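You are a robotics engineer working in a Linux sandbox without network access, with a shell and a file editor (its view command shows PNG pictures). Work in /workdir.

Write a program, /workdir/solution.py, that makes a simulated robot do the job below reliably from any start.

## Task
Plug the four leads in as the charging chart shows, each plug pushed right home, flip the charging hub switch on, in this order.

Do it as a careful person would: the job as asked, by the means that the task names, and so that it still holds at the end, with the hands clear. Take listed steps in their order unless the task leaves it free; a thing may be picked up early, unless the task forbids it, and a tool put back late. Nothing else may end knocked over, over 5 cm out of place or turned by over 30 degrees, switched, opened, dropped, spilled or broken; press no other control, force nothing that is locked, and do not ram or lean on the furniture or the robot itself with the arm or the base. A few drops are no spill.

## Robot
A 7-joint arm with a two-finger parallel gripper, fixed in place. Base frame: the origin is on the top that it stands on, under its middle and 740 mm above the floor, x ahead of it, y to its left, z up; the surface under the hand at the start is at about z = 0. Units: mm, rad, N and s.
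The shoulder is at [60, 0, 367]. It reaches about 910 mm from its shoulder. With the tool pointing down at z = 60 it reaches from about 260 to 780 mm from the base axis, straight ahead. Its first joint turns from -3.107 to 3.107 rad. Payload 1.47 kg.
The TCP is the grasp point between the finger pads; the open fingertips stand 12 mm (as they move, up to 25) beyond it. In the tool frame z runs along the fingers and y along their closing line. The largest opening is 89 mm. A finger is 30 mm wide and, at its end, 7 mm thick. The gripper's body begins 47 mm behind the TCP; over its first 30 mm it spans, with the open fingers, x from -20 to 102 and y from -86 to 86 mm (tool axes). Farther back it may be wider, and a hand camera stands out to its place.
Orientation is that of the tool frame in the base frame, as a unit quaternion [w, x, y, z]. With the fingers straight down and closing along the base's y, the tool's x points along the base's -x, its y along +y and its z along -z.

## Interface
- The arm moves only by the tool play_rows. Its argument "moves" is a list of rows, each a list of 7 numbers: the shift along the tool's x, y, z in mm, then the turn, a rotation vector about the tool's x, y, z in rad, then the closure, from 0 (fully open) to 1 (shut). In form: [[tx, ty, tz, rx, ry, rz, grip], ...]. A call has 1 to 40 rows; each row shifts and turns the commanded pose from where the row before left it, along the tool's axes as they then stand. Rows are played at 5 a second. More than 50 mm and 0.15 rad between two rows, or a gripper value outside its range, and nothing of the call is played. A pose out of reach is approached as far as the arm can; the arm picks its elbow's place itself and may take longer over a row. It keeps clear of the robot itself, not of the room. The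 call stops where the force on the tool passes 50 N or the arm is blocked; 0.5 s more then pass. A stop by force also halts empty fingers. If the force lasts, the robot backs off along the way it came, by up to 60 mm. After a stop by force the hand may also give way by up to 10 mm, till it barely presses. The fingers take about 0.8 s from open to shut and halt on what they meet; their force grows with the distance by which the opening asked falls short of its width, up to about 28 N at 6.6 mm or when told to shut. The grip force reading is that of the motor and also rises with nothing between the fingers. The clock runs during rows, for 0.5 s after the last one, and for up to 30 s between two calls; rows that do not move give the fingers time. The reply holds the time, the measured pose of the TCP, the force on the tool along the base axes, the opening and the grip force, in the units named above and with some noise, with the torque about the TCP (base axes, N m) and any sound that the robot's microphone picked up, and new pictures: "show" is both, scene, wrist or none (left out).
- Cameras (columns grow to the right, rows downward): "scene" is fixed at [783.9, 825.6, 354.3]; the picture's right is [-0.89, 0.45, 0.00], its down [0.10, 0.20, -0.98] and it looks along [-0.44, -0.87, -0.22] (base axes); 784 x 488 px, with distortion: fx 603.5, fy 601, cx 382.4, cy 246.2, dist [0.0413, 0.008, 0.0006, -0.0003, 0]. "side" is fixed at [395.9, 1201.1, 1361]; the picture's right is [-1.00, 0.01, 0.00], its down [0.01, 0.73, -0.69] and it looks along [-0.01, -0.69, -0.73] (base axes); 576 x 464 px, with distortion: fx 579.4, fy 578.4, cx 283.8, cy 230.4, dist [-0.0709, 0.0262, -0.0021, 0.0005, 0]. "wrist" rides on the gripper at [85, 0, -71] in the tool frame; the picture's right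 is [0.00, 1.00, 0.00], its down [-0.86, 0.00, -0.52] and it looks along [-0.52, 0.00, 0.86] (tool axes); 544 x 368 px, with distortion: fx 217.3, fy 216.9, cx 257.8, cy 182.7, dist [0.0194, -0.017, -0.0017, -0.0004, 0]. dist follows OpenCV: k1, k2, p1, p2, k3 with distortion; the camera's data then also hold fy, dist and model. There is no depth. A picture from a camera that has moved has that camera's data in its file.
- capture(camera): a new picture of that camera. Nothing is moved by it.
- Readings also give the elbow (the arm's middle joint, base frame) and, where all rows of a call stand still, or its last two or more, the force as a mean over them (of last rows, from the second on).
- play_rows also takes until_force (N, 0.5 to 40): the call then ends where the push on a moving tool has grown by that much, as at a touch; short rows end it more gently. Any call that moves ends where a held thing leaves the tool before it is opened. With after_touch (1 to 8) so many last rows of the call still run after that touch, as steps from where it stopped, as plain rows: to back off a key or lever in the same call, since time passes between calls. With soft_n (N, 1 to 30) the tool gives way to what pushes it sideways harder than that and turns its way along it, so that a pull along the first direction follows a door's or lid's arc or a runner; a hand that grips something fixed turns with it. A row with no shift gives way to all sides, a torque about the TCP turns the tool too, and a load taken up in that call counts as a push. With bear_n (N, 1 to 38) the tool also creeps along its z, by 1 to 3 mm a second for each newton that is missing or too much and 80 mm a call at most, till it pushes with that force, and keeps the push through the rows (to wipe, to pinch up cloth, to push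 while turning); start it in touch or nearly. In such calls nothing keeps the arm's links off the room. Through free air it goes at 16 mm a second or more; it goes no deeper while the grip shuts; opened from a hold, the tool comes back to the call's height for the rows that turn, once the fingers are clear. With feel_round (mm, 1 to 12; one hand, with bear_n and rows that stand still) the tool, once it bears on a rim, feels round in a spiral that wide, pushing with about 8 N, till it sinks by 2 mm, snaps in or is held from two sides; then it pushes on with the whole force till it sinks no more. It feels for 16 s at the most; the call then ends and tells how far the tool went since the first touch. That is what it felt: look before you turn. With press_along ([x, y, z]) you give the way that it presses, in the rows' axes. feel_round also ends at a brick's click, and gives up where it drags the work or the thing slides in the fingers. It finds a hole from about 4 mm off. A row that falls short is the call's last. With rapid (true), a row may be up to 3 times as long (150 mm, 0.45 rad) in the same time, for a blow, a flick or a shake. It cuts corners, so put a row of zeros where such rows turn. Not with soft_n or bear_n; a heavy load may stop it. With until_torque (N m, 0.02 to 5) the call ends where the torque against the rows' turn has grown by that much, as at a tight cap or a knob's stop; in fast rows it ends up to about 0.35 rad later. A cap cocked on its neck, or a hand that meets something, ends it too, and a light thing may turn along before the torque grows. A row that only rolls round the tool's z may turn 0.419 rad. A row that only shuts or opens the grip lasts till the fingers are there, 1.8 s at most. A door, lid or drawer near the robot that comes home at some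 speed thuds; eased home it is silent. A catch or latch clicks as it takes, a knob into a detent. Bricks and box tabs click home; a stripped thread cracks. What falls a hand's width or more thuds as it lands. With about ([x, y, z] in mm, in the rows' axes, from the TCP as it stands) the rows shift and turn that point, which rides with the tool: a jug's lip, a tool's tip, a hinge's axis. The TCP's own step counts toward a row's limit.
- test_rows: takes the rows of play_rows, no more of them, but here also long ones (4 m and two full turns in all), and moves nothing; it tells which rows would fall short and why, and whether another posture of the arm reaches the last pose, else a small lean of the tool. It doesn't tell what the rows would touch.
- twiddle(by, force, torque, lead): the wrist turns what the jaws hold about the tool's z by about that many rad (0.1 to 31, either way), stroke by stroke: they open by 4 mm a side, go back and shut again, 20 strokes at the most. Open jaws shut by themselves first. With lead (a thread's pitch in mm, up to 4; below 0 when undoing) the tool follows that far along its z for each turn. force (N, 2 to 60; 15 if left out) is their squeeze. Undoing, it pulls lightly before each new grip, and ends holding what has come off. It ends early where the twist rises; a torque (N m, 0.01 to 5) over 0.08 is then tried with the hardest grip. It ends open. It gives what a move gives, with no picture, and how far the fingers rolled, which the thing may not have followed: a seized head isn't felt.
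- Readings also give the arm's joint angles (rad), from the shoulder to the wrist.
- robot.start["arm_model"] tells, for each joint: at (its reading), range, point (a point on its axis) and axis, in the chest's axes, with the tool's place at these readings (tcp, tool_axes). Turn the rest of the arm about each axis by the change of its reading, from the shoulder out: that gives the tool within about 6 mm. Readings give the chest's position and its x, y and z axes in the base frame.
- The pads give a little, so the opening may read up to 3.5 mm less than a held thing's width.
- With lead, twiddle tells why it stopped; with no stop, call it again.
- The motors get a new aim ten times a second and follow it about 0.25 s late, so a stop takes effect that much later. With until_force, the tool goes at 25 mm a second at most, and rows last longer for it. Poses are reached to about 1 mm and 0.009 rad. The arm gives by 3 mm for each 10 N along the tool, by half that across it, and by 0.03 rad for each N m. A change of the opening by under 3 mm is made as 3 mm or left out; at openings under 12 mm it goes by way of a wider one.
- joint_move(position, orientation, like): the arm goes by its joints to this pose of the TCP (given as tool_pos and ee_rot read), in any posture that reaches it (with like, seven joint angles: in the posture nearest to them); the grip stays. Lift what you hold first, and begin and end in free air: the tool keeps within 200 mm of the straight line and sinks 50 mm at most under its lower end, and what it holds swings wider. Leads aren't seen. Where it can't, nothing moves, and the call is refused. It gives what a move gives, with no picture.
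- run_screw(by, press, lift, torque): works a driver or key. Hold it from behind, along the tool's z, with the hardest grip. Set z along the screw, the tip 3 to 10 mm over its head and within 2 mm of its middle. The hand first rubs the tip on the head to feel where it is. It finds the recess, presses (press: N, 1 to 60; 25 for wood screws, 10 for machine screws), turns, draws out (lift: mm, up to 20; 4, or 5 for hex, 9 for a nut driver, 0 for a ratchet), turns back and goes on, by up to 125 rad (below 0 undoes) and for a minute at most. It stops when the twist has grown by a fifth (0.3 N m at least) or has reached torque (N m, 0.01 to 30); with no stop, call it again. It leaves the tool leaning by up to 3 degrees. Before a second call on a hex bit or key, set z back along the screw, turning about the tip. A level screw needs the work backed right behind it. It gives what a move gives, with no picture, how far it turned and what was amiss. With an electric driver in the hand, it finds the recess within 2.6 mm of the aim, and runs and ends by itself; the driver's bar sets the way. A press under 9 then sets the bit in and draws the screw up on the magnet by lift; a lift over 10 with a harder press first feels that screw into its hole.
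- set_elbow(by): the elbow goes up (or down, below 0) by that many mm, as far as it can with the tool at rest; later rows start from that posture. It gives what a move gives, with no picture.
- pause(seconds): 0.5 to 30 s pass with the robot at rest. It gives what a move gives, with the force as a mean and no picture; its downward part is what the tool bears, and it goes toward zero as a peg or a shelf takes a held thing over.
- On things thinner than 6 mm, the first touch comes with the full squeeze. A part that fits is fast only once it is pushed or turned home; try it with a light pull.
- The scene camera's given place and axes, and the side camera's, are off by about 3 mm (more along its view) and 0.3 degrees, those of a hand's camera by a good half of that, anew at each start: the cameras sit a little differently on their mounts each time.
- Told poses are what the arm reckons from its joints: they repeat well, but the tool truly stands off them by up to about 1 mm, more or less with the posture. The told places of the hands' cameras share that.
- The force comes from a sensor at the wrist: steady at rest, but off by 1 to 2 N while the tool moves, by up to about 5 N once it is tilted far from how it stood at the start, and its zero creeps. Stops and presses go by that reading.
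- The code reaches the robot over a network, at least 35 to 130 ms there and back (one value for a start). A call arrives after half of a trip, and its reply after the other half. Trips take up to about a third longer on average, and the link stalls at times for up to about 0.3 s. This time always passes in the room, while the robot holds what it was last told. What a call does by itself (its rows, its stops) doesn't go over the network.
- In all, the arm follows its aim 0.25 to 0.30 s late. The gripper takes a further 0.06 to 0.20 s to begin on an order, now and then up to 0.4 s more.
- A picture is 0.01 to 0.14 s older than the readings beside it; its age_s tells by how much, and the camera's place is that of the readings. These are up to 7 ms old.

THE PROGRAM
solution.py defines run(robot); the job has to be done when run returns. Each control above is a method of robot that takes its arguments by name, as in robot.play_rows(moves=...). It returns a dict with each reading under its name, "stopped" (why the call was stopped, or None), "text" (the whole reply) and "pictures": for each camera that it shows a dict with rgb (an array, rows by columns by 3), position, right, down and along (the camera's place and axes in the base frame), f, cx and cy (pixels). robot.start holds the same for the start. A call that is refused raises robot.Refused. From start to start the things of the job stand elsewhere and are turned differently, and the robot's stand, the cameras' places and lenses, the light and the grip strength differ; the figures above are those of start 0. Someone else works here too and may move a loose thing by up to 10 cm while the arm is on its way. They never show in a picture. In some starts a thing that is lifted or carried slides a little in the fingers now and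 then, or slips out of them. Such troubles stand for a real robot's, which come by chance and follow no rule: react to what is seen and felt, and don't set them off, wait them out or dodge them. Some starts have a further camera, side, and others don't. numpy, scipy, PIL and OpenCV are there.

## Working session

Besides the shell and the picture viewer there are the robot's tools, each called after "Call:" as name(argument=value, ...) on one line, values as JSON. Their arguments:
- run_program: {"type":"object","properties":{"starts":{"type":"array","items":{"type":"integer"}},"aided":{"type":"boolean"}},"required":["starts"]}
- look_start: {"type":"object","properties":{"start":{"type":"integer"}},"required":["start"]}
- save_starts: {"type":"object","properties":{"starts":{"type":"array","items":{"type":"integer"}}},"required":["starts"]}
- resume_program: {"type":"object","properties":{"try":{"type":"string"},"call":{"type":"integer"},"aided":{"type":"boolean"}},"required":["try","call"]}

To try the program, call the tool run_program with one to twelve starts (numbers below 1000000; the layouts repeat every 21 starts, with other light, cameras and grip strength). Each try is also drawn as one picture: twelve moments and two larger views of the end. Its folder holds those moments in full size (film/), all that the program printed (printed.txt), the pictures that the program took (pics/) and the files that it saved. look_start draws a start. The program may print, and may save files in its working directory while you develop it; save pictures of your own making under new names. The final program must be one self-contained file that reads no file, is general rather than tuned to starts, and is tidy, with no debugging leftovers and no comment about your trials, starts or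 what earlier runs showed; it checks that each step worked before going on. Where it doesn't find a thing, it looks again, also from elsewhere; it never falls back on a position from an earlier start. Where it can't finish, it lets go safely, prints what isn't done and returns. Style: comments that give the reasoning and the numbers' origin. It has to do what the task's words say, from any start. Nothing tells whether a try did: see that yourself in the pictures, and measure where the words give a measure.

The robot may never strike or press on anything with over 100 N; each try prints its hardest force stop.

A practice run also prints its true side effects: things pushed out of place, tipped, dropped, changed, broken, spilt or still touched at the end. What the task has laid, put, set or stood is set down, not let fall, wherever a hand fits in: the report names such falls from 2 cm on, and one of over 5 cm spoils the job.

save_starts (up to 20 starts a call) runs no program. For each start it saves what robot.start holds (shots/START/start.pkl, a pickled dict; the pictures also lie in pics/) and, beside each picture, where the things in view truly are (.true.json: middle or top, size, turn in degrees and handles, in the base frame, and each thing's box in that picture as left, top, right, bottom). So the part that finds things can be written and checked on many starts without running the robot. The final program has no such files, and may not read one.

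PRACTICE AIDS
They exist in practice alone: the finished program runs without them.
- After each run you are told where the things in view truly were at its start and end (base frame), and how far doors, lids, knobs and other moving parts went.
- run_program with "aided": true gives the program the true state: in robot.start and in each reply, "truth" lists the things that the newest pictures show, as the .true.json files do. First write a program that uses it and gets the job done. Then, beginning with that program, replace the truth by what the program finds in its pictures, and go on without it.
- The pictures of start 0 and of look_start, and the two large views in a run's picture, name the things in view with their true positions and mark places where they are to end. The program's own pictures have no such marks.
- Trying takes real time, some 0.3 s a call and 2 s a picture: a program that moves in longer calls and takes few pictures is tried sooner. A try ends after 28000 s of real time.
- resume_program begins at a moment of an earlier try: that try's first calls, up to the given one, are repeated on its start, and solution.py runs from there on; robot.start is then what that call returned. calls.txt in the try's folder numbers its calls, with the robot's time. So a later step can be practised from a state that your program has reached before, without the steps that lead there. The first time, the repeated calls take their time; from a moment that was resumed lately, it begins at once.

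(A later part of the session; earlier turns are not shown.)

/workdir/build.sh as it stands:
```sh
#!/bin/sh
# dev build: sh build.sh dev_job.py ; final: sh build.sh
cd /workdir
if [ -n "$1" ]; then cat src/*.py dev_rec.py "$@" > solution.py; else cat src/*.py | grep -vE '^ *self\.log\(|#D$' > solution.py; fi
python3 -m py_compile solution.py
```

```bash
cd /workdir; sh build.sh; for d in runs/056_*; do echo == $d; grep -E 'OFFSET| try |finish|TROUBLE|taken out|relief|END' $d/dev.txt | cut -c1-120 | awk '/OFFSET/{f=/tooth/} f||/END|TROUBLE/' | cut -c6-90 | head -24; done
```

```text
== runs/056_start194
 121.5 OFFSET tooth [0.31 0.0 -2.98]
 123.2 try -0.6 0.6 34.67
 152.7 on the relief 6.8 51.53
 165.4 finish tooth True
 171.2 END 1 0 [0.2 14.2 3.2]
== runs/056_start197
  60.0 OFFSET tooth [1.09 0.0 -2.8]
  61.1 try -0.6 0.6 35.22
  89.2 on the relief 6.8 52.1
 110.7 finish tooth False
 127.4 on the relief 6.8 50.83
 148.9 finish tooth False
 180.0 taken out 10.8  [0.0 0.6 0.3] None
 343.1 END 1 1 [0.0 15.0 3.0]
== runs/056_start201
 118.8 TROUBLE the plug has slipped
 153.4 OFFSET tooth [-2.84 0.0 -0.98]
 155.4 try -0.6 0.6 34.73
 166.5 finish tooth True
 172.1 END 0 0 [2.0 16.9 2.2]
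== runs/056_start26
 128.7 OFFSET tooth [-0.4 0.0 -2.97]
 129.7 try -0.6 0.6 35.0
 138.9 finish tooth True
 144.7 END 0 0 [0.6 17.0 2.2]
== runs/056_start29
  61.6 OFFSET tooth [0.85 0.0 -2.88]
  64.4 try -0.6 0.6 34.82
  93.8 on the relief 6.8 50.43
 105.3 finish tooth True
 110.7 END 1 0 [-1.3 15.6 2.1]
== runs/056_start50
  60.2 OFFSET tooth [0.78 0.0 -2.9]
  61.2 try -0.6 0.6 34.25
  88.5 on the relief 6.8 53.05
  97.2 finish tooth True
 104.5 END 1 0 [-2.4 16.4 2.1]
== runs/056_start54
 118.4 TROUBLE the plug has slipped
 153.1 OFFSET tooth [0.69 0.0 2.92]
 156.3 try -0.6 0.6 34.97
 183.9 on the relief 2.5 61.04
 193.9 finish tooth True
 199.1 END 1 0 [-1.6 17.0 -1.7]
== runs/056_start71
  62.3 OFFSET tooth [2.41 0.0 1.79]
  64.0 try -0.6 0.6 35.74
  72.5 finish tooth True
  79.4 END 0 0 [-3.8 18.1 -1.6]
```

```bash
cd /workdir; sh build.sh; python3 unused.py; awk 'length>124{print FILENAME": "FNR": "length}' solution.py; grep -nE 'self\.log|#D|truth|open\(|print\(' solution.py; python3 -m pyflakes solution.py 2>/dev/null; wc solution.py; rm -rf src_057; cp -r src src_057; cp solution.py solution_057.py
```

```text
attrs set()
globals set()
undefined set()
1960:        print(f"Stopped: {trouble}.")
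1965:        print("Not done: " + ", ".join(missing + ["the hub's switch"]) + ".")
  1965  13562 107384 solution.py
```

Call:
run_program(starts=[312,313,314,315,316,317,318,319,320,321,322,323])

```text
start 312: the program ran to its end; ended at 688 s after 522 calls; force stops 0; side effects: none; picture: runs/057_start312/film.png
truly, at the start (base frame, mm): teal lead middle [594.0, 157.0, 2.0]; teal wide plug middle [473.0, 108.0, 5.0], turned 121.0 degrees; teal round plug middle [496.0, 70.0, 6.0], turned 121.0 degrees; orange lead middle [278.0, -7.0, 3.0]; orange wide plug middle [302.0, 119.0, 5.0], turned -20.0 degrees; orange narrow plug middle [344.0, 106.0, 5.0], turned -23.0 degrees; purple lead middle [501.0, 299.0, 2.0]; purple wide plug middle [388.0, 234.0, 5.0], turned 130.0 degrees; purple round plug middle [416.0, 200.0, 6.0], turned 130.0 degrees; red lead middle [319.0, -35.0, 3.0]; red wide plug middle [405.0, 68.0, 5.0], turned -41.0 degrees; red narrow plug middle [424.0, 30.0, 5.0], turned -47.0 degrees; charging hub switch middle [522.0, -41.0, 56.0], turned to -0.0 degrees (shut 0.0, open 20.0); charging chart middle [705.0, -119.0, 133.0], turned -132.0 degrees
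truly, at the end (base frame, mm): teal lead middle [578.0, 237.0, 13.0]; teal wide plug middle [535.0, 59.0, 30.0], turned -135.0 degrees; teal round plug middle [757.0, 282.0, 30.0], turned -134.0 degrees; orange lead middle [541.0, 218.0, 14.0]; orange wide plug middle [563.0, 88.0, 30.0], turned -135.0 degrees; orange narrow plug middle [678.0, 205.0, 30.0], turned -133.0 degrees; purple lead middle [343.0, 19.0, 18.0]; purple wide plug middle [478.0, 3.0, 30.0], turned -135.0 degrees; purple round plug middle [361.0, -114.0, 29.0], turned -135.0 degrees; red lead middle [325.0, -16.0, 12.0]; red wide plug middle [507.0, 31.0, 30.0], turned -134.0 degrees; red narrow plug middle [283.0, -191.0, 30.0], turned -135.0 degrees; charging hub switch middle [522.0, -41.0, 56.0], turned to 20.0 degrees (shut 0.0, open 20.0); charging chart middle [705.0, -119.0, 133.0], turned -132.0 degrees
truly, parts that move: charging hub switch turns from 0 (shut) to 20 (open) degrees: -0 at the start, -0 to 20 on the way, 20 at the end

start 313: the program ran to its end; ended at 803 s after 564 calls; force stops 0; side effects: none; picture: runs/057_start313/film.png
truly, at the start (base frame, mm): teal lead middle [672.0, 309.0, 2.0]; teal wide plug middle [560.0, 241.0, 5.0], turned 131.0 degrees; teal round plug middle [589.0, 208.0, 6.0], turned 131.0 degrees; orange lead middle [394.0, 52.0, 2.0]; orange wide plug middle [420.0, 180.0, 5.0], turned -21.0 degrees; orange narrow plug middle [460.0, 163.0, 5.0], turned -21.0 degrees; purple lead middle [366.0, 384.0, 2.0]; purple wide plug middle [310.0, 266.0, 5.0], turned 164.0 degrees; purple round plug middle [352.0, 254.0, 6.0], turned 164.0 degrees; red lead middle [273.0, -70.0, 2.0]; red wide plug middle [287.0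, 60.0, 5.0], turned -16.0 degrees; red narrow plug middle [329.0, 47.0, 5.0], turned -16.0 degrees; charging hub switch middle [487.0, -6.0, 56.0], turned to -0.0 degrees (shut 0.0, open 20.0); charging chart middle [663.0, -104.0, 133.0], turned -136.0 degrees
truly, at the end (base frame, mm): teal lead middle [544.0, 273.0, 13.0]; teal wide plug middle [500.0, 95.0, 30.0], turned -136.0 degrees; teal round plug middle [722.0, 317.0, 30.0], turned -135.0 degrees; orange lead middle [578.0, 239.0, 16.0]; orange wide plug middle [528.0, 123.0, 30.0], turned -135.0 degrees; orange narrow plug middle [643.0, 240.0, 31.0], turned -135.0 degrees; purple lead middle [307.0, 57.0, 14.0]; purple wide plug middle [443.0, 38.0, 30.0], turned -134.0 degrees; purple round plug middle [326.0, -79.0, 30.0], turned -134.0 degrees; red lead middle [292.0, 23.0, 13.0]; red wide plug middle [471.0, 66.0, 30.0], turned -134.0 degrees; red narrow plug middle [248.0, -154.0, 29.0], turned -138.0 degrees; charging hub switch middle [486.0, -5.0, 56.0], turned to 20.0 degrees (shut 0.0, open 20.0); charging chart middle [663.0, -104.0, 133.0], turned -136.0 degrees
truly, parts that move: charging hub switch turns from 0 (shut) to 20 (open) degrees: -0 at the start, -0 to 20 on the way, 20 at the end

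start 314: the program ran to its end; ended at 3162 s after 2658 calls; force stops 2, the hardest at 52 N; side effects: none; picture: runs/057_start314/film.png
truly, at the start (base frame, mm): teal lead middle [550.0, 387.0, 2.0]; teal wide plug middle [506.0, 265.0, 5.0], turned 170.0 degrees; teal round plug middle [549.0, 257.0, 6.0], turned 170.0 degrees; orange lead middle [191.0, 167.0, 3.0]; orange wide plug middle [261.0, 276.0, 5.0], turned -42.0 degrees; orange narrow plug middle [292.0, 246.0, 5.0], turned -46.0 degrees; purple lead middle [420.0, 406.0, 2.0]; purple wide plug middle [322.0, 321.0, 5.0], turned 141.0 degrees; purple round plug middle [356.0, 293.0, 6.0], turned 141.0 degrees; red lead middle [255.0, 136.0, 3.0]; red wide plug middle [380.0, 178.0, 5.0], turned -75.0 degrees; red narrow plug middle [382.0, 134.0, 5.0], turned -82.0 degrees; charging hub switch middle [487.0, 65.0, 56.0], turned to -0.0 degrees (shut 0.0, open 20.0)
truly, at the end (base frame, mm): teal lead middle [546.0, 346.0, 11.0]; teal wide plug middle [500.0, 166.0, 30.0], turned -138.0 degrees; teal round plug middle [722.0, 388.0, 30.0], turned -133.0 degrees; orange lead middle [493.0, 269.0, 53.0]; orange wide plug middle [528.0, 195.0, 29.0], turned -138.0 degrees; orange narrow plug middle [641.0, 310.0, 29.0], turned -128.0 degrees; purple lead middle [353.0, 146.0, 19.0]; purple wide plug middle [443.0, 109.0, 30.0], turned -135.0 degrees; purple round plug middle [326.0, -8.0, 30.0], turned -135.0 degrees; red lead middle [414.0, 273.0, 26.0]; red wide plug middle [471.0, 139.0, 29.0], turned -138.0 degrees; red narrow plug middle [469.0, 327.0, 6.0], turned 96.0 degrees; charging hub switch middle [487.0, 65.0, 56.0], turned to -0.0 degrees (shut 0.0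, open 20.0); charging chart middle [660.0, -23.0, 133.0], turned -135.0 degrees
truly, parts that move: charging hub switch turns from 0 (shut) to 20 (open) degrees: -0 at the start, -0 to -0 on the way, -0 at the end
Not done: the plug of the dock of chart row 3, the hub's switch.

start 315: the program ran to its end; ended at 521 s after 416 calls; force stops 0; side effects: none; picture: runs/057_start315/film.png
truly, at the start (base frame, mm): teal lead middle [567.0, 221.0, 2.0]; teal wide plug middle [497.0, 111.0, 5.0], turned 157.0 degrees; teal round plug middle [538.0, 94.0, 6.0], turned 157.0 degrees; orange lead middle [209.0, 119.0, 2.0]; orange wide plug middle [327.0, 176.0, 5.0], turned -74.0 degrees; orange narrow plug middle [338.0, 133.0, 5.0], turned -74.0 degrees; purple lead middle [492.0, 293.0, 2.0]; purple wide plug middle [369.0, 250.0, 5.0], turned 119.0 degrees; purple round plug middle [390.0, 211.0, 6.0], turned 119.0 degrees; red lead middle [267.0, -65.0, 2.0]; red wide plug middle [384.0, -8.0, 5.0], turned -74.0 degrees; red narrow plug middle [395.0, -51.0, 5.0], turned -74.0 degrees; charging hub switch middle [522.0, -41.0, 56.0], turned to -0.0 degrees (shut 0.0, open 20.0); charging chart middle [687.0, -150.0, 133.0], turned -136.0 degrees
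truly, at the end (base frame, mm): teal lead middle [584.0, 242.0, 12.0]; teal wide plug middle [535.0, 60.0, 30.0], turned -136.0 degrees; teal round plug middle [758.0, 282.0, 30.0], turned -135.0 degrees; orange lead middle [543.0, 222.0, 13.0]; orange wide plug middle [563.0, 87.0, 30.0], turned -135.0 degrees; orange narrow plug middle [678.0, 205.0, 29.0], turned -134.0 degrees; purple lead middle [343.0, 22.0, 15.0]; purple wide plug middle [478.0, 3.0, 30.0], turned -134.0 degrees; purple round plug middle [362.0, -114.0, 30.0], turned -135.0 degrees; red lead middle [328.0, -13.0, 13.0]; red wide plug middle [507.0, 31.0, 30.0], turned -135.0 degrees; red narrow plug middle [283.0, -191.0, 30.0], turned -136.0 degrees; charging hub switch middle [522.0, -41.0, 56.0], turned to 20.0 degrees (shut 0.0, open 20.0); charging chart middle [687.0, -150.0, 133.0], turned -136.0 degrees
truly, parts that move: charging hub switch turns from 0 (shut) to 20 (open) degrees: -0 at the start, -0 to 20 on the way, 20 at the end

start 316: the program ran to its end; ended at 626 s after 477 calls; force stops 0; side effects: none; picture: runs/057_start316/film.png
truly, at the start (base frame, mm): teal lead middle [715.0, 208.0, 2.0]; teal wide plug middle [594.0, 178.0, 5.0], turned 102.0 degrees; teal round plug middle [603.0, 135.0, 6.0], turned 102.0 degrees; orange lead middle [298.0, 31.0, 2.0]; orange wide plug middle [375.0, 136.0, 5.0], turned -46.0 degrees; orange narrow plug middle [405.0, 103.0, 5.0], turned -46.0 degrees; purple lead middle [618.0, 318.0, 2.0]; purple wide plug middle [520.0, 232.0, 5.0], turned 141.0 degrees; purple round plug middle [553.0, 204.0, 6.0], turned 141.0 degrees; red lead middle [384.0, -110.0, 2.0]; red wide plug middle [455.0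, -1.0, 5.0], turned -43.0 degrees; red narrow plug middle [486.0, -32.0, 5.0], turned -43.0 degrees; charging hub switch middle [557.0, -76.0, 56.0], turned to -0.0 degrees (shut 0.0, open 20.0)
truly, at the end (base frame, mm): teal lead middle [613.0, 201.0, 13.0]; teal wide plug middle [570.0, 24.0, 30.0], turned -135.0 degrees; teal round plug middle [792.0, 247.0, 30.0], turned -134.0 degrees; orange lead middle [576.0, 186.0, 14.0]; orange wide plug middle [599.0, 52.0, 30.0], turned -135.0 degrees; orange narrow plug middle [714.0, 169.0, 30.0], turned -133.0 degrees; purple lead middle [379.0, -15.0, 13.0]; purple wide plug middle [513.0, -33.0, 30.0], turned -134.0 degrees; purple round plug middle [397.0, -149.0, 30.0], turned -135.0 degrees; red lead middle [361.0, -50.0, 12.0]; red wide plug middle [542.0, -4.0, 30.0], turned -135.0 degrees; red narrow plug middle [319.0, -226.0, 30.0], turned -137.0 degrees; charging hub switch middle [557.0, -76.0, 56.0], turned to 20.0 degrees (shut 0.0, open 20.0); charging chart middle [725.0, -148.0, 133.0], turned -135.0 degrees
truly, parts that move: charging hub switch turns from 0 (shut) to 20 (open) degrees: -0 at the start, -0 to 20 on the way, 20 at the end

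start 317: the program ran to its end; ended at 641 s after 508 calls; force stops 0; side effects: none; picture: runs/057_start317/film.png
truly, at the start (base frame, mm): teal lead middle [664.0, 332.0, 2.0]; teal wide plug middle [594.0, 222.0, 5.0], turned 157.0 degrees; teal round plug middle [635.0, 205.0, 6.0], turned 157.0 degrees; orange lead middle [231.0, 27.0, 2.0]; orange wide plug middle [309.0, 131.0, 5.0], turned -47.0 degrees; orange narrow plug middle [338.0, 99.0, 5.0], turned -47.0 degrees; purple lead middle [574.0, 361.0, 2.0]; purple wide plug middle [461.0, 295.0, 5.0], turned 130.0 degrees; purple round plug middle [489.0, 261.0, 6.0], turned 130.0 degrees; red lead middle [361.0, -53.0, 2.0]; red wide plug middle [415.0, 66.0, 5.0], turned -34.0 degrees; red narrow plug middle [451.0, 40.0, 5.0], turned -34.0 degrees; charging hub switch middle [557.0, -6.0, 56.0], turned to -0.0 degrees (shut 0.0, open 20.0)
truly, at the end (base frame, mm): teal lead middle [614.0, 273.0, 13.0]; teal wide plug middle [570.0, 95.0, 30.0], turned -135.0 degrees; teal round plug middle [792.0, 318.0, 30.0], turned -135.0 degrees; orange lead middle [570.0, 264.0, 21.0]; orange wide plug middle [598.0, 123.0, 30.0], turned -135.0 degrees; orange narrow plug middle [714.0, 240.0, 30.0], turned 45.0 degrees; purple lead middle [379.0, 54.0, 16.0]; purple wide plug middle [514.0, 38.0, 30.0], turned -135.0 degrees; purple round plug middle [397.0, -79.0, 30.0], turned -134.0 degrees; red lead middle [363.0, 23.0, 13.0]; red wide plug middle [542.0, 66.0, 30.0], turned -135.0 degrees; red narrow plug middle [319.0, -155.0, 30.0], turned -136.0 degrees; charging hub switch middle [557.0, -5.0, 56.0], turned to 20.0 degrees (shut 0.0, open 20.0); charging chart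 middle [779.0, -30.0, 133.0], turned -133.0 degrees
truly, parts that move: charging hub switch turns from 0 (shut) to 20 (open) degrees: -0 at the start, -0 to 20 on the way, 20 at the end

start 318: the program ran to its end; ended at 667 s after 496 calls; force stops 0; side effects: none; picture: runs/057_start318/film.png
truly, at the start (base frame, mm): teal lead middle [566.0, 268.0, 2.0]; teal wide plug middle [477.0, 173.0, 5.0], turned 147.0 degrees; teal round plug middle [514.0, 148.0, 6.0], turned 147.0 degrees; orange lead middle [241.0, -11.0, 2.0]; orange wide plug middle [297.0, 107.0, 5.0], turned -35.0 degrees; orange narrow plug middle [333.0, 80.0, 5.0], turned -35.0 degrees; purple lead middle [430.0, 322.0, 2.0]; purple wide plug middle [339.0, 229.0, 5.0], turned 145.0 degrees; purple round plug middle [375.0, 204.0, 6.0], turned 145.0 degrees; red lead middle [318.0, -137.0, 2.0]; red wide plug middle [369.0, -23.0, 5.0], turned -22.0 degrees; red narrow plug middle [409.0, -41.0, 5.0], turned -22.0 degrees; charging hub switch middle [522.0, -41.0, 56.0], turned to -0.0 degrees (shut 0.0, open 20.0)
truly, at the end (base frame, mm): teal lead middle [580.0, 238.0, 14.0]; teal wide plug middle [535.0, 59.0, 30.0], turned -135.0 degrees; teal round plug middle [758.0, 282.0, 30.0], turned -135.0 degrees; orange lead middle [553.0, 232.0, 28.0]; orange wide plug middle [563.0, 88.0, 30.0], turned -135.0 degrees; orange narrow plug middle [679.0, 205.0, 31.0], turned 46.0 degrees; purple lead middle [344.0, 22.0, 16.0]; purple wide plug middle [478.0, 2.0, 30.0], turned -135.0 degrees; purple round plug middle [362.0, -114.0, 31.0], turned -135.0 degrees; red lead middle [330.0, -10.0, 13.0]; red wide plug middle [507.0, 31.0, 30.0], turned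 -135.0 degrees; red narrow plug middle [283.0, -190.0, 29.0], turned 44.0 degrees; charging hub switch middle [522.0, -41.0, 56.0], turned to 20.0 degrees (shut 0.0, open 20.0); charging chart middle [717.0, -86.0, 133.0], turned -134.0 degrees
truly, parts that move: charging hub switch turns from 0 (shut) to 20 (open) degrees: -0 at the start, -0 to 20 on the way, 20 at the end

start 319: the program ran to its end; ended at 741 s after 590 calls; force stops 0; side effects: none; picture: runs/057_start319/film.png
truly, at the start (base frame, mm): teal lead middle [682.0, 324.0, 2.0]; teal wide plug middle [558.0, 303.0, 5.0], turned 100.0 degrees; teal round plug middle [566.0, 260.0, 6.0], turned 100.0 degrees; orange lead middle [221.0, 166.0, 2.0]; orange wide plug middle [342.0, 213.0, 5.0], turned -79.0 degrees; orange narrow plug middle [350.0, 169.0, 5.0], turned -79.0 degrees; purple lead middle [553.0, 423.0, 2.0]; purple wide plug middle [451.0, 342.0, 5.0], turned 138.0 degrees; purple round plug middle [484.0, 313.0, 6.0], turned 138.0 degrees; red lead middle [307.0, 27.0, 2.0]; red wide plug middle [409.0, 109.0, 5.0], turned -61.0 degrees; red narrow plug middle [429.0, 70.0, 5.0], turned -61.0 degrees; charging hub switch middle [557.0, 65.0, 56.0], turned to -0.0 degrees (shut 0.0, open 20.0)
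truly, at the end (base frame, mm): teal lead middle [614.0, 345.0, 12.0]; teal wide plug middle [571.0, 166.0, 30.0], turned -138.0 degrees; teal round plug middle [793.0, 388.0, 30.0], turned -133.0 degrees; orange lead middle [566.0, 328.0, 21.0]; orange wide plug middle [598.0, 193.0, 31.0], turned 46.0 degrees; orange narrow plug middle [714.0, 311.0, 30.0], turned -134.0 degrees; purple lead middle [378.0, 128.0, 13.0]; purple wide plug middle [513.0, 109.0, 30.0], turned -134.0 degrees; purple round plug middle [397.0, -8.0, 29.0], turned -135.0 degrees; red lead middle [364.0, 94.0, 13.0]; red wide plug middle [542.0, 137.0, 30.0], turned -134.0 degrees; red narrow plug middle [319.0, -84.0, 30.0], turned -137.0 degrees; charging hub switch middle [557.0, 65.0, 56.0], turned to 20.0 degrees (shut 0.0, open 20.0); charging chart middle [704.0, -42.0, 133.0], turned -136.0 degrees
truly, parts that move: charging hub switch turns from 0 (shut) to 20 (open) degrees: -0 at the start, -0 to 20 on the way, 20 at the end

start 320: the program ran to its end; ended at 77 s after 53 calls; force stops 0; side effects: none; picture: runs/057_start320/film.png
truly, at the start (base frame, mm): teal lead middle [535.0, 504.0, 2.0]; teal wide plug middle [489.0, 385.0, 5.0], turned 165.0 degrees; teal round plug middle [530.0, 372.0, 6.0], turned 169.0 degrees; orange lead middle [335.0, 253.0, 7.0]; orange wide plug middle [449.0, 320.0, 5.0], turned -82.0 degrees; orange narrow plug middle [454.0, 276.0, 5.0], turned -82.0 degrees; purple lead middle [457.0, 523.0, 2.0]; purple wide plug middle [365.0, 429.0, 5.0], turned 135.0 degrees; purple round plug middle [396.0, 410.0, 6.0], turned 148.0 degrees; red lead middle [277.0, 182.0, 2.0]; red wide plug middle [357.0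, 285.0, 5.0], turned -47.0 degrees; red narrow plug middle [386.0, 252.0, 5.0], turned -47.0 degrees; charging hub switch middle [487.0, 136.0, 56.0], turned to -0.0 degrees (shut 0.0, open 20.0)
truly, at the end (base frame, mm): teal lead middle [535.0, 504.0, 2.0]; teal wide plug middle [489.0, 385.0, 5.0], turned 165.0 degrees; teal round plug middle [530.0, 372.0, 6.0], turned 169.0 degrees; orange lead middle [335.0, 253.0, 7.0]; orange wide plug middle [449.0, 320.0, 5.0], turned -82.0 degrees; orange narrow plug middle [454.0, 276.0, 5.0], turned -82.0 degrees; purple lead middle [457.0, 523.0, 2.0]; purple wide plug middle [365.0, 429.0, 5.0], turned 135.0 degrees; purple round plug middle [396.0, 410.0, 6.0], turned 148.0 degrees; red lead middle [277.0, 182.0, 2.0]; red wide plug middle [357.0, 285.0, 5.0], turned -47.0 degrees; red narrow plug middle [386.0, 252.0, 5.0], turned -47.0 degrees; charging hub switch middle [487.0, 136.0, 56.0], turned to -0.0 degrees (shut 0.0, open 20.0); charging chart middle [723.0, 130.0, 133.0], turned -136.0 degrees
truly, parts that move: charging hub switch turns from 0 (shut) to 20 (open) degrees: -0 at the start, -0 to -0 on the way, -0 at the end
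Stopped: the hub was not found.
Not done: all plugs, the hub's switch.

start 321: the program ran to its end; ended at 625 s after 505 calls; force stops 0; side effects: none; picture: runs/057_start321/film.png
truly, at the start (base frame, mm): teal lead middle [753.0, 218.0, 2.0]; teal wide plug middle [646.0, 157.0, 5.0], turned 116.0 degrees; teal round plug middle [665.0, 117.0, 6.0], turned 116.0 degrees; orange lead middle [350.0, 146.0, 2.0]; orange wide plug middle [453.0, 226.0, 5.0], turned -62.0 degrees; orange narrow plug middle [473.0, 186.0, 5.0], turned -62.0 degrees; purple lead middle [586.0, 245.0, 2.0]; purple wide plug middle [513.0, 137.0, 5.0], turned 155.0 degrees; purple round plug middle [552.0, 119.0, 6.0], turned 155.0 degrees; red lead middle [311.0, -79.0, 2.0]; red wide plug middle [431.0, -30.0, 5.0], turned -77.0 degrees; red narrow plug middle [440.0, -73.0, 5.0], turned -77.0 degrees; charging hub switch middle [593.0, -41.0, 56.0], turned to -0.0 degrees (shut 0.0, open 20.0)
truly, at the end (base frame, mm): teal lead middle [650.0, 236.0, 11.0]; teal wide plug middle [606.0, 60.0, 30.0], turned -136.0 degrees; teal round plug middle [828.0, 282.0, 30.0], turned -134.0 degrees; orange lead middle [615.0, 223.0, 14.0]; orange wide plug middle [634.0, 88.0, 30.0], turned -136.0 degrees; orange narrow plug middle [750.0, 205.0, 30.0], turned -135.0 degrees; purple lead middle [413.0, 22.0, 16.0]; purple wide plug middle [549.0, 2.0, 30.0], turned -134.0 degrees; purple round plug middle [432.0, -114.0, 30.0], turned -135.0 degrees; red lead middle [398.0, -12.0, 14.0]; red wide plug middle [577.0, 31.0, 30.0], turned -134.0 degrees; red narrow plug middle [354.0, -190.0, 30.0], turned -136.0 degrees; charging hub switch middle [592.0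, -41.0, 56.0], turned to 20.0 degrees (shut 0.0, open 20.0); charging chart middle [842.0, -46.0, 133.0], turned -137.0 degrees
truly, parts that move: charging hub switch turns from 0 (shut) to 20 (open) degrees: -0 at the start, -0 to 20 on the way, 20 at the end

start 322: the program ran to its end; ended at 671 s after 490 calls; force stops 0; side effects: none; picture: runs/057_start322/film.png
truly, at the start (base frame, mm): teal lead middle [752.0, 239.0, 2.0]; teal wide plug middle [643.0, 174.0, 5.0], turned 126.0 degrees; teal round plug middle [669.0, 138.0, 6.0], turned 126.0 degrees; orange lead middle [272.0, 46.0, 2.0]; orange wide plug middle [359.0, 143.0, 5.0], turned -52.0 degrees; orange narrow plug middle [385.0, 108.0, 5.0], turned -52.0 degrees; purple lead middle [620.0, 239.0, 2.0]; purple wide plug middle [493.0, 207.0, 5.0], turned 114.0 degrees; purple round plug middle [511.0, 167.0, 6.0], turned 114.0 degrees; red lead middle [316.0, -93.0, 2.0]; red wide plug middle [428.0, -25.0, 5.0], turned -68.0 degrees; red narrow plug middle [443.0, -66.0, 5.0], turned -68.0 degrees; charging hub switch middle [557.0, -76.0, 56.0], turned to -0.0 degrees (shut 0.0, open 20.0)
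truly, at the end (base frame, mm): teal lead middle [612.0, 203.0, 13.0]; teal wide plug middle [570.0, 24.0, 30.0], turned -136.0 degrees; teal round plug middle [793.0, 246.0, 30.0], turned -134.0 degrees; orange lead middle [579.0, 187.0, 15.0]; orange wide plug middle [599.0, 52.0, 30.0], turned -135.0 degrees; orange narrow plug middle [714.0, 170.0, 30.0], turned -135.0 degrees; purple lead middle [388.0, -20.0, 19.0]; purple wide plug middle [514.0, -33.0, 30.0], turned -134.0 degrees; purple round plug middle [397.0, -149.0, 30.0], turned -135.0 degrees; red lead middle [363.0, -51.0, 11.0]; red wide plug middle [542.0, -4.0, 29.0], turned -135.0 degrees; red narrow plug middle [319.0, -226.0, 30.0], turned -136.0 degrees; charging hub switch middle [557.0, -76.0, 56.0], turned to 20.0 degrees (shut 0.0, open 20.0); charging chart middle [738.0, -157.0, 133.0], turned -133.0 degrees
truly, parts that move: charging hub switch turns from 0 (shut) to 20 (open) degrees: -0 at the start, -0 to 20 on the way, 20 at the end

start 323: the program ran to its end; ended at 752 s after 576 calls; force stops 0; side effects: none; picture: runs/057_start323/film.png
truly, at the start (base frame, mm): teal lead middle [620.0, 221.0, 2.0]; teal wide plug middle [543.0, 112.0, 5.0], turned 165.0 degrees; teal round plug middle [586.0, 101.0, 6.0], turned 165.0 degrees; orange lead middle [293.0, 28.0, 2.0]; orange wide plug middle [375.0, 129.0, 5.0], turned -49.0 degrees; orange narrow plug middle [403.0, 96.0, 5.0], turned -49.0 degrees; purple lead middle [632.0, 329.0, 2.0]; purple wide plug middle [533.0, 244.0, 5.0], turned 141.0 degrees; purple round plug middle [567.0, 216.0, 6.0], turned 141.0 degrees; red lead middle [371.0, -24.0, 2.0]; red wide plug middle [488.0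, 33.0, 5.0], turned -74.0 degrees; red narrow plug middle [499.0, -10.0, 5.0], turned -74.0 degrees; charging hub switch middle [593.0, -41.0, 56.0], turned to -0.0 degrees (shut 0.0, open 20.0); charging chart middle [741.0, -147.0, 133.0], turned -132.0 degrees
truly, at the end (base frame, mm): teal lead middle [647.0, 236.0, 12.0]; teal wide plug middle [606.0, 60.0, 29.0], turned -137.0 degrees; teal round plug middle [828.0, 282.0, 30.0], turned -133.0 degrees; orange lead middle [665.0, 217.0, 20.0]; orange wide plug middle [634.0, 88.0, 30.0], turned -137.0 degrees; orange narrow plug middle [749.0, 205.0, 31.0], turned -135.0 degrees; purple lead middle [398.0, 19.0, 26.0]; purple wide plug middle [549.0, 3.0, 30.0], turned -135.0 degrees; purple round plug middle [432.0, -114.0, 29.0], turned 44.0 degrees; red lead middle [398.0, -13.0, 14.0]; red wide plug middle [577.0, 31.0, 30.0], turned -134.0 degrees; red narrow plug middle [354.0, -191.0, 30.0], turned -135.0 degrees; charging hub switch middle [592.0, -41.0, 56.0], turned to 20.0 degrees (shut 0.0, open 20.0); charging chart middle [741.0, -147.0, 133.0], turned -132.0 degrees
truly, parts that move: charging hub switch turns from 0 (shut) to 20 (open) degrees: -0 at the start, -0 to 20 on the way, 20 at the end
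```

```bash
cd /workdir; ls runs/057_start320/pics | head -80 | tr '\n' ' '; cat pm.py; grep -n "def spot_hub" -A75 src/e_sight.py
```

```text
000_scene.json 000_scene.png 000_side.json 000_side.png 000_wrist.json 000_wrist.png 001_wrist.json 001_wrist.png 004_wrist.json 004_wrist.png 007_wrist.json 007_wrist.png 009_wrist.json 009_wrist.png 012_wrist.json 012_wrist.png 015_wrist.json 015_wrist.png 018_wrist.json 018_wrist.png 020_wrist.json 020_wrist.png 023_wrist.json 023_wrist.png 025_wrist.json 025_wrist.png 028_wrist.json 028_wrist.png 030_wrist.json 030_wrist.png 033_wrist.json 033_wrist.png 039_wrist.json 039_wrist.png 041_wrist.json 041_wrist.png 043_wrist.json 043_wrist.png 046_wrist.json 046_wrist.png 048_wrist.json 048_wrist.png 051_wrist.json 051_wrist.png 053_wrist.json 053_wrist.png 056_wrist.json 056_wrist.png 058_wrist.json 058_wrist.png 061_wrist.json 061_wrist.png 063_wrist.json 063_wrist.png # usage: pm.py RUNDIR first last [cols] [scale] -> montage of the program's pictures (by index in the sorted list)
import sys,glob,cv2,json,numpy as np
from mont import mont
fs=sorted(glob.glob(f'runs/{sys.argv[1]}/pics/*_wrist.png'))
sel=eval(sys.argv[2]) if not sys.argv[2].count(':') else list(range(len(fs)))[slice(*[int(x) if x else None for x in sys.argv[2].split(':')])]
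cols=int(sys.argv[3]) if len(sys.argv)>3 else 3
k=float(sys.argv[4]) if len(sys.argv)>4 else 1
ims=[]
for i in sel:
    im=cv2.imread(fs[i]); im=cv2.resize(im,None,fx=k,fy=k,interpolation=cv2.INTER_AREA if k<1 else cv2.INTER_CUBIC)
    cv2.putText(im,f"{i} {fs[i].split('/')[-1][:3]}",(3,14),0,.5,(0,255,255),1); ims.append(im)
cv2.imwrite('v/a.png',mont(ims,cols)); print(len(fs))
51:def spot_hub(view):
52-    """The station's rough pose from the hub: a dark box with a red rocker near one end. None if not seen."""
53-    white = table_colour(view)
54-    tint = chroma(cv2.GaussianBlur(view.rgb, (0, 0), 0.7), white)
55-    red = (np.abs(np.angle(tint)) < 0.25) & (np.abs(tint) > 0.45) & (view.free > 0)
56-    dark = np.maximum(np.clip((0.55 - (view.rgb / white).max(2)) / 0.15, 0, 1), red)[::2, ::2]
57-    corners = np.array(list(itertools.product((-HUB_HALF, HUB_HALF), (-HUB_DEPTH, 0), (0, HUB_TOP))))
58-    pixels = np.argwhere(view.free[::2, ::2] > 0)
59-    dark, pixels = dark[tuple(pixels.T)], 2.0 * pixels[:, ::-1]
60-
61-    def depth(v, chosen):
62-        station = Station(np.r_[v[:2], 0], v[2])
63-        return inside(view.pixel(corners @ station.axes + station.origin), pixels[chosen])
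64-
65-    def contrast(v, chosen):
66-        deep = depth(v, chosen)
67-        within, around = dark[chosen][deep > 0], dark[chosen][(deep < 0) & (deep > -8)]
68-        return within.mean() - around.mean() if min(len(within), len(around)) > 60 else 0.0
69-
70-    best, found = 0.5, None
71-    count, labels = cv2.connectedComponents(cv2.morphologyEx(red.astype(np.uint8), cv2.MORPH_OPEN, np.ones((4, 4))))
72-    for pixel in ndimage.center_of_mass(red, labels, range(1, count)):
73-        rocker = view.on_plane(pixel[::-1], SWITCH_AT[2] * UP, UP)
74-        near = np.linalg.norm(view.on_plane(pixels, 25 * UP, UP) - rocker, axis=1) < 240
75-        guesses = [np.r_[(rocker - SWITCH_AT @ Station(rocker, yaw).axes)[:2], yaw] for yaw in np.arange(48) * np.pi / 24]
76-        guess = max(guesses, key=lambda v: contrast(v, near))
77-        near = np.abs(depth(guess, np.s_[:])) < 14
78-        if contrast(guess, near) < 0.3:
79-            continue
80-        v = least_squares(lambda v: 0.5 + 0.5 * np.tanh(depth(v, near) / 2) - dark[near], guess, x_scale=[1, 1, 0.01]).x
81-        if contrast(v, np.s_[:]) > best and np.linalg.norm(v[:2] - guess[:2]) < 20:
82-            best, found = contrast(v, np.s_[:]), Station(np.r_[v[:2], 0], v[2])
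83-    return found
84-
85-
86-def face_picture(view, station, middle, half_width, half_height, cell=0.25):
87-    """A patch of the row's face as one who stands before it sees it: grey values, where they count, their places."""
88-    grid = plane_grid(middle, -station.left, -UP, np.arange(-half_width, half_width + cell / 2, cell),
89-                      np.arange(-half_height, half_height + cell / 2, cell))
90-    return view.sample(view.rgb.max(2), grid), view.sample(view.free * (view.leads < 0.7), grid), grid
91-
92-
93-def socket_response(grey, clear, shape, cell=0.25):
94-    """How much each place of a face picture looks like a socket: a dark hole, in a bright rim or wall."""
95-    x, y = np.abs(np.meshgrid(np.arange(-10, 10 + cell / 2, cell), np.arange(-7, 7 + cell / 2, cell)))
96-    if shape is WIDE:       # the rim of a port measures 14.2 by 6.8
97-        depth = np.minimum(6.7 - x, 3.0 - y)
98-        parts = np.abs(depth) < 0.55, (np.abs(depth) > 1.2) & (depth > -2.4)
99-    else:                   # a dock's slot measures 10 by 4, its round hole 6.5 across
100-        depth = 3.25 - np.hypot(x, y) if shape.round else np.minimum(5 - x, 2 - y)
101-        parts = (depth < -0.2) & (depth > -2.2), depth > 0.2
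102-    kernels = [(part / part.sum()).astype(np.float32) for part in parts]
103-    shares = [cv2.filter2D(clear, -1, kernel) for kernel in kernels]
104-    bright, dark = (cv2.filter2D(np.log(grey + 12) * clear, -1, kernel) / (share + 1e-6)
105-                    for kernel, share in zip(kernels, shares))
106-    return (bright - dark) * (np.minimum(*shares) > 0.6)
107-
108-
109-def spot_socket(view, station, socket, reach):
110-    """Where a socket shows within reach of its reckoned place, as a point of the face; None if it doesn't."""
111-    grey, clear, grid = face_picture(view, station, socket.place, reach + 10, reach + 7)
112-    response = socket_response(grey, clear, socket.shape)[28:-28, 40:-40]
113-    row, column = np.unravel_index(response.argmax(), response.shape)
114-    around = response[max(row - 1, 0):row + 2, max(column - 1, 0):column + 2]
115-    if around.size < 9 or around.min() < (0.06 if socket.shape is WIDE else 0.3):
116-        return None
117-    return grid[row + 28, column + 40]
118-
119-
120-def measure_hub(view, station):
121-    """The station's pose from the row of ports, whose spacing gives the distance. None if they don't show."""
122-    best, rough = 0.0, None
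123-    for out, swing in itertools.product(np.arange(-21, 22, 3), np.radians(np.arange(-6, 6.1, 2))):
124-        trial = Station(station.at(0, out, 0), station.yaw + swing)
125-        grey, clear, grid = face_picture(view, trial, trial.at(0, 0, SOCKET_HEIGHT), 95, 12, 0.5)
126-        response = np.minimum(socket_response(grey, clear, WIDE, 0.5), 0.3)[14:-14]
```

```bash
cd /workdir; python3 pm.py 057_start320 1:13 3 1; sed -n 1,50p src/e_sight.py; sed -n 120,228p src/e_sight.py
```

```text
25


# ---------------------------------------------------------------- the camera's place

def camera_shift(view, arm):
    """How far the hand camera sits off its told place (tool frame), from the open fingers' outline."""
    inner, tip = arm.gap / 2, finger_reach(arm.gap)
    edges = []      # points on the outline, each with the edge's direction
    for side in (-1, 1):
        edges += [([FINGER_HALF, side * (inner + y), tip], [0, 1, 0]) for y in (2.5, 3.5, 4.5)]
        edges += [([x, side * inner, tip], [1, 0, 0]) for x in np.linspace(-10, 10, 9)]
        edges += [([-FINGER_HALF, side * inner, tip - z], [0, 0, 1]) for z in np.linspace(5, 28, 9)]
    points, ways = (np.array(part, float) for part in zip(*edges))

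    def shown(points):
        return view.pixel(points @ arm.axes.T + arm.place)

    at = shown(points)
    along = shown(points + ways) - at
    normals = np.c_[along[:, 1], -along[:, 0]] / np.linalg.norm(along, axis=1)[:, None]
    pads = shown(np.sign(points) * [0, inner + 3, 0] - [0, 0, 2])
    normals *= np.sign(((at - pads) * normals).sum(1))[:, None]
    steps = np.arange(-9, 9.01, 0.25)
    grey = ndimage.gaussian_filter(view.rgb.mean(2), 0.6)
    profiles = ndimage.map_coordinates(grey, [at[:, k, None] + normals[:, k, None] * steps for k in (1, 0)])
    slopes = np.gradient(profiles, 0.25, axis=1)
    near = slopes[:, 4:-4].argmax(1)[:, None] + np.arange(9)
    weights = np.take_along_axis(slopes, near, 1)
    weights = np.clip(weights - 0.5 * weights.max(1, keepdims=True), 1e-6, None)
    found = at + normals * ((weights * steps[near]).sum(1) / weights.sum(1))[:, None]
    sharp = slopes.max(1) > 15
    fit = least_squares(lambda shift: ((shown(points - shift) - found) * normals).sum(1) * sharp, np.zeros(3),
                        loss="soft_l1", f_scale=0.2)
    shift = fit.x - [-0.3, 0.0, 1.5]     # what this measure reads for a camera in its told place
    return shift if sharp.mean() > 0.6 and np.abs(shift).max() < 7 else np.zeros(3)


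# ---------------------------------------------------------------- hub, docks and chart in pictures

HUB_HALF, HUB_DEPTH, HUB_TOP = 93.0, 64.0, 50.0
PORTS_AT = np.array([60.0, 20.0, -20.0, -60.0])     # ports 1 to 4, to the left of the face's middle
SOCKET_HEIGHT = 29.8                                # of ports and docks' sockets alike
SWITCH_AT = np.array([-60.0, -46.0, 59.0])          # the rocker's top, in the station's axes


def table_colour(view):
    """The table fills most of the picture's upper half whenever the hand looks down at it."""
    return np.median(view.rgb[:view.rgb.shape[0] // 2].reshape(-1, 3), 0)


def measure_hub(view, station):
    """The station's pose from the row of ports, whose spacing gives the distance. None if they don't show."""
    best, rough = 0.0, None
    for out, swing in itertools.product(np.arange(-21, 22, 3), np.radians(np.arange(-6, 6.1, 2))):
        trial = Station(station.at(0, out, 0), station.yaw + swing)
        grey, clear, grid = face_picture(view, trial, trial.at(0, 0, SOCKET_HEIGHT), 95, 12, 0.5)
        response = np.minimum(socket_response(grey, clear, WIDE, 0.5), 0.3)[14:-14]
        together = sum(response[:, 80 * k + 20:80 * k + 121] for k in range(4))
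        if together.max() > best:
            row, column = np.unravel_index(together.argmax(), together.shape)
            best, rough = together.max(), Station(grid[row + 14, column + 140] - SOCKET_HEIGHT * UP, trial.yaw)
    if rough is None:
        return None
    seen = [(left, spot_socket(view, rough, Socket("", WIDE, rough.at(left, 0, SOCKET_HEIGHT)), 2.5))
            for left in PORTS_AT]
    seen = [(left, view.pixel(point)) for left, point in seen if point is not None]
    if len(seen) < 3:
        return None

    def misses(v):
        trial = Station(v[:3], v[3])
        shown = [view.pixel(trial.at(left, 0, SOCKET_HEIGHT)) - pixel for left, pixel in seen]
        return np.r_[np.ravel(shown), 0.3 * v[2]]      # the hub stands on the table, at about z = 0

    fit = least_squares(misses, np.r_[rough.origin, rough.yaw], loss="soft_l1", f_scale=0.4, x_scale=[1, 1, 1, 0.01])
    return Station(fit.x[:3], fit.x[3]) if abs(fit.x[2]) < 5 and np.median(np.abs(fit.fun)) < 0.6 else None


def ink(grey):
    """How much darker than its paper each pixel of a line of text is."""
    paper = cv2.morphologyEx(grey, cv2.MORPH_CLOSE, np.ones((len(grey) // 2 | 1,) * 2))
    return 1 - grey / np.maximum(paper, 1)


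def cut_out(text):
    spans = []
    for axis, share in ((1, 0.45), (0, 0.35)):
        profile = ndimage.gaussian_filter1d(text.mean(axis), 1.0)
        marked = np.nonzero(profile >= share * np.percentile(profile, 90))[0]
        spans.append(slice(marked[0], marked[-1] + 1))
    return text[tuple(spans)]


def likeness(name, label):
    """How well a name from the chart matches a dock's label, on which names are 66 to 78 wide."""
    def strokes(text):      # without what is the same all along a line, such as the dock's lower edge
        return cv2.GaussianBlur(text, (0, 0), 1.5) - cv2.blur(text, (41, 1))

    sized = (cv2.resize(name, (2 * width, 2 * height), interpolation=cv2.INTER_AREA)
             for width in range(66, 79) for height in (7, 8, 10))
    return max(cv2.matchTemplate(strokes(label), strokes(text), cv2.TM_CCOEFF_NORMED).max() for text in sized)


def spot_docks(view, station):
    """The docks' sockets in a picture of the row: dark holes in a white face, each with a name below."""
    middle = station.at(station.local(view.place)[0], 0, SOCKET_HEIGHT)
    grey, clear, grid = face_picture(view, station, middle, 170, 16, 0.5)
    responses = [socket_response(grey, clear, shape, 0.5) for shape in (NARROW, ROUND)]
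    wall = cv2.medianBlur(np.clip(grey, 0, 255).astype(np.uint8), 41)
    best = np.max(responses, 0) * (wall > 0.45 * table_colour(view).mean())
    best *= (np.abs(station.local(grid)[..., 0]) > HUB_HALF + 30) & (np.abs(grid[..., 2] - middle[2]) < 7)
    docks = []
    for peak in map(tuple, np.argwhere((best == ndimage.maximum_filter(best, 81)) & (best > 0.55))):
        dock = Socket("dock", (NARROW, ROUND)[int(responses[1][peak] > responses[0][peak])], grid[peak])
        place = spot_socket(view, station, dock, 2)
        sides = view.sample(view.rgb.max(2), (grid[peak] + np.outer([-30, -20, -12, 12, 20, 30], station.left))[None])
        if place is not None and np.median(np.abs(sides / wall[peak] - 1)) < 0.25:
            dock.place, dock.seen_from = place, view.place
            dock.label = ink(face_picture(view, station, place - 19 * UP, 42, 10, 0.5)[0])
            docks.append(dock)
    return docks


def read_chart(view, white):
    """The chart's rows from the top, each as (the bar's colour, the dock's name). None if it is not all seen."""
    tint = chroma(cv2.GaussianBlur(view.rgb, (0, 0), 0.6), white)
    vivid = ((np.abs(tint) > 0.27) & (view.free > 0) & ((view.rgb / white).max(2) > 0.3)).astype(np.uint8)
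    lines = np.zeros_like(vivid)
    for rise in range(-6, 7):
        stroke = cv2.line(np.zeros((13, 51), np.uint8), (0, 6 - rise), (50, 6 + rise), 1)
        lines |= cv2.morphologyEx(vivid, cv2.MORPH_OPEN, stroke)
    count, labels = cv2.connectedComponents(lines)
    bars = []
    for label in range(1, count):
        rows, columns = np.nonzero(labels == label)
        length = np.ptp(columns)
        if length > 55 and len(rows) < length ** 2 / 8:
            ends = np.array([columns.max(), columns.min()], float)     # the hand camera shows the chart upside down
            colour = tint[rows, columns]
            bars.append((np.c_[ends, np.polyval(np.polyfit(columns, rows, 1), ends)],
                         colour[np.abs(colour) >= np.percentile(np.abs(colour), 70)].mean()))
    bars.sort(key=lambda bar: -bar[0][:, 1].mean())
    sheet = np.array([[x, row] for row in range(4) for x in (0, 1)], np.float32)   # bars run from x = 0 to 1
    for group in itertools.combinations(bars[:12], 4):
        ends = np.concatenate([bar[0] for bar in group])
        to_picture = cv2.findHomography(sheet, ends)[0]
        hues = [abs(np.angle(a[1] / b[1])) for a, b in itertools.combinations(group, 2)]
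        if (to_picture is None or min(hues) < 0.25
                or np.abs(cv2.perspectiveTransform(sheet[None], to_picture) - ends).max() > 4):
            continue
        rows = []
        for row, (_, colour) in enumerate(group):   # the name stands in a box at the bar's right end
            box = np.stack(np.meshgrid(np.linspace(1.03, 1.8, 240), row + np.linspace(-0.38, 0.16, 44)), -1)
            at = cv2.perspectiveTransform(box, to_picture).astype(np.float32)
            if cv2.remap(view.free, at, None, cv2.INTER_NEAREST).mean() > 0.97:
                rows.append((colour, cut_out(ink(cv2.remap(view.rgb.mean(2), at, None, cv2.INTER_CUBIC)))))
        if len(rows) == 4:
            return rows
    return None
```

View /workdir/v/a.png

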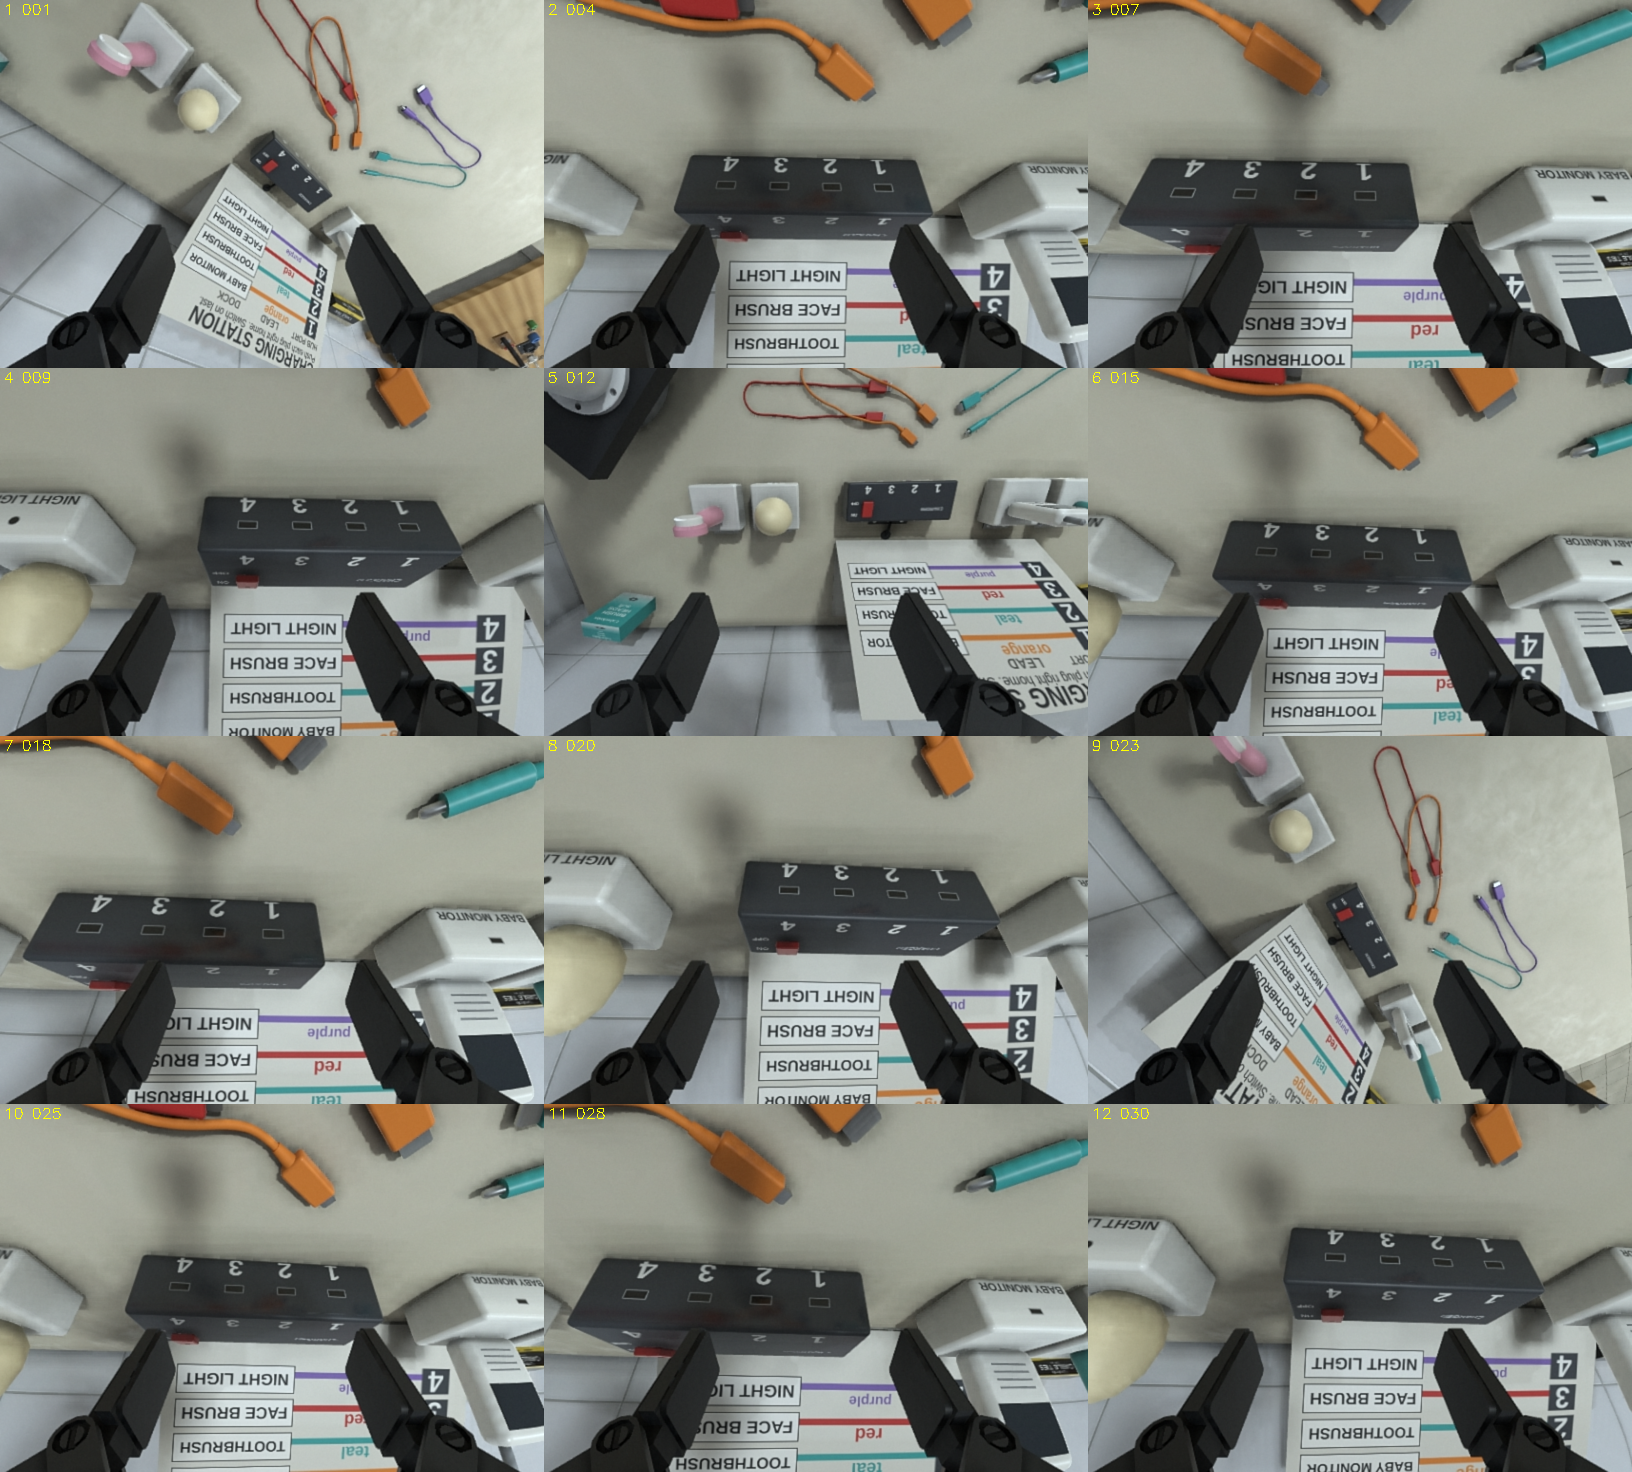

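Call:
save_starts(starts=[320])

```text
shots/320: start.pkl, pics/000_scene.true.json, pics/000_wrist.true.json, pics/000_side.true.json
```

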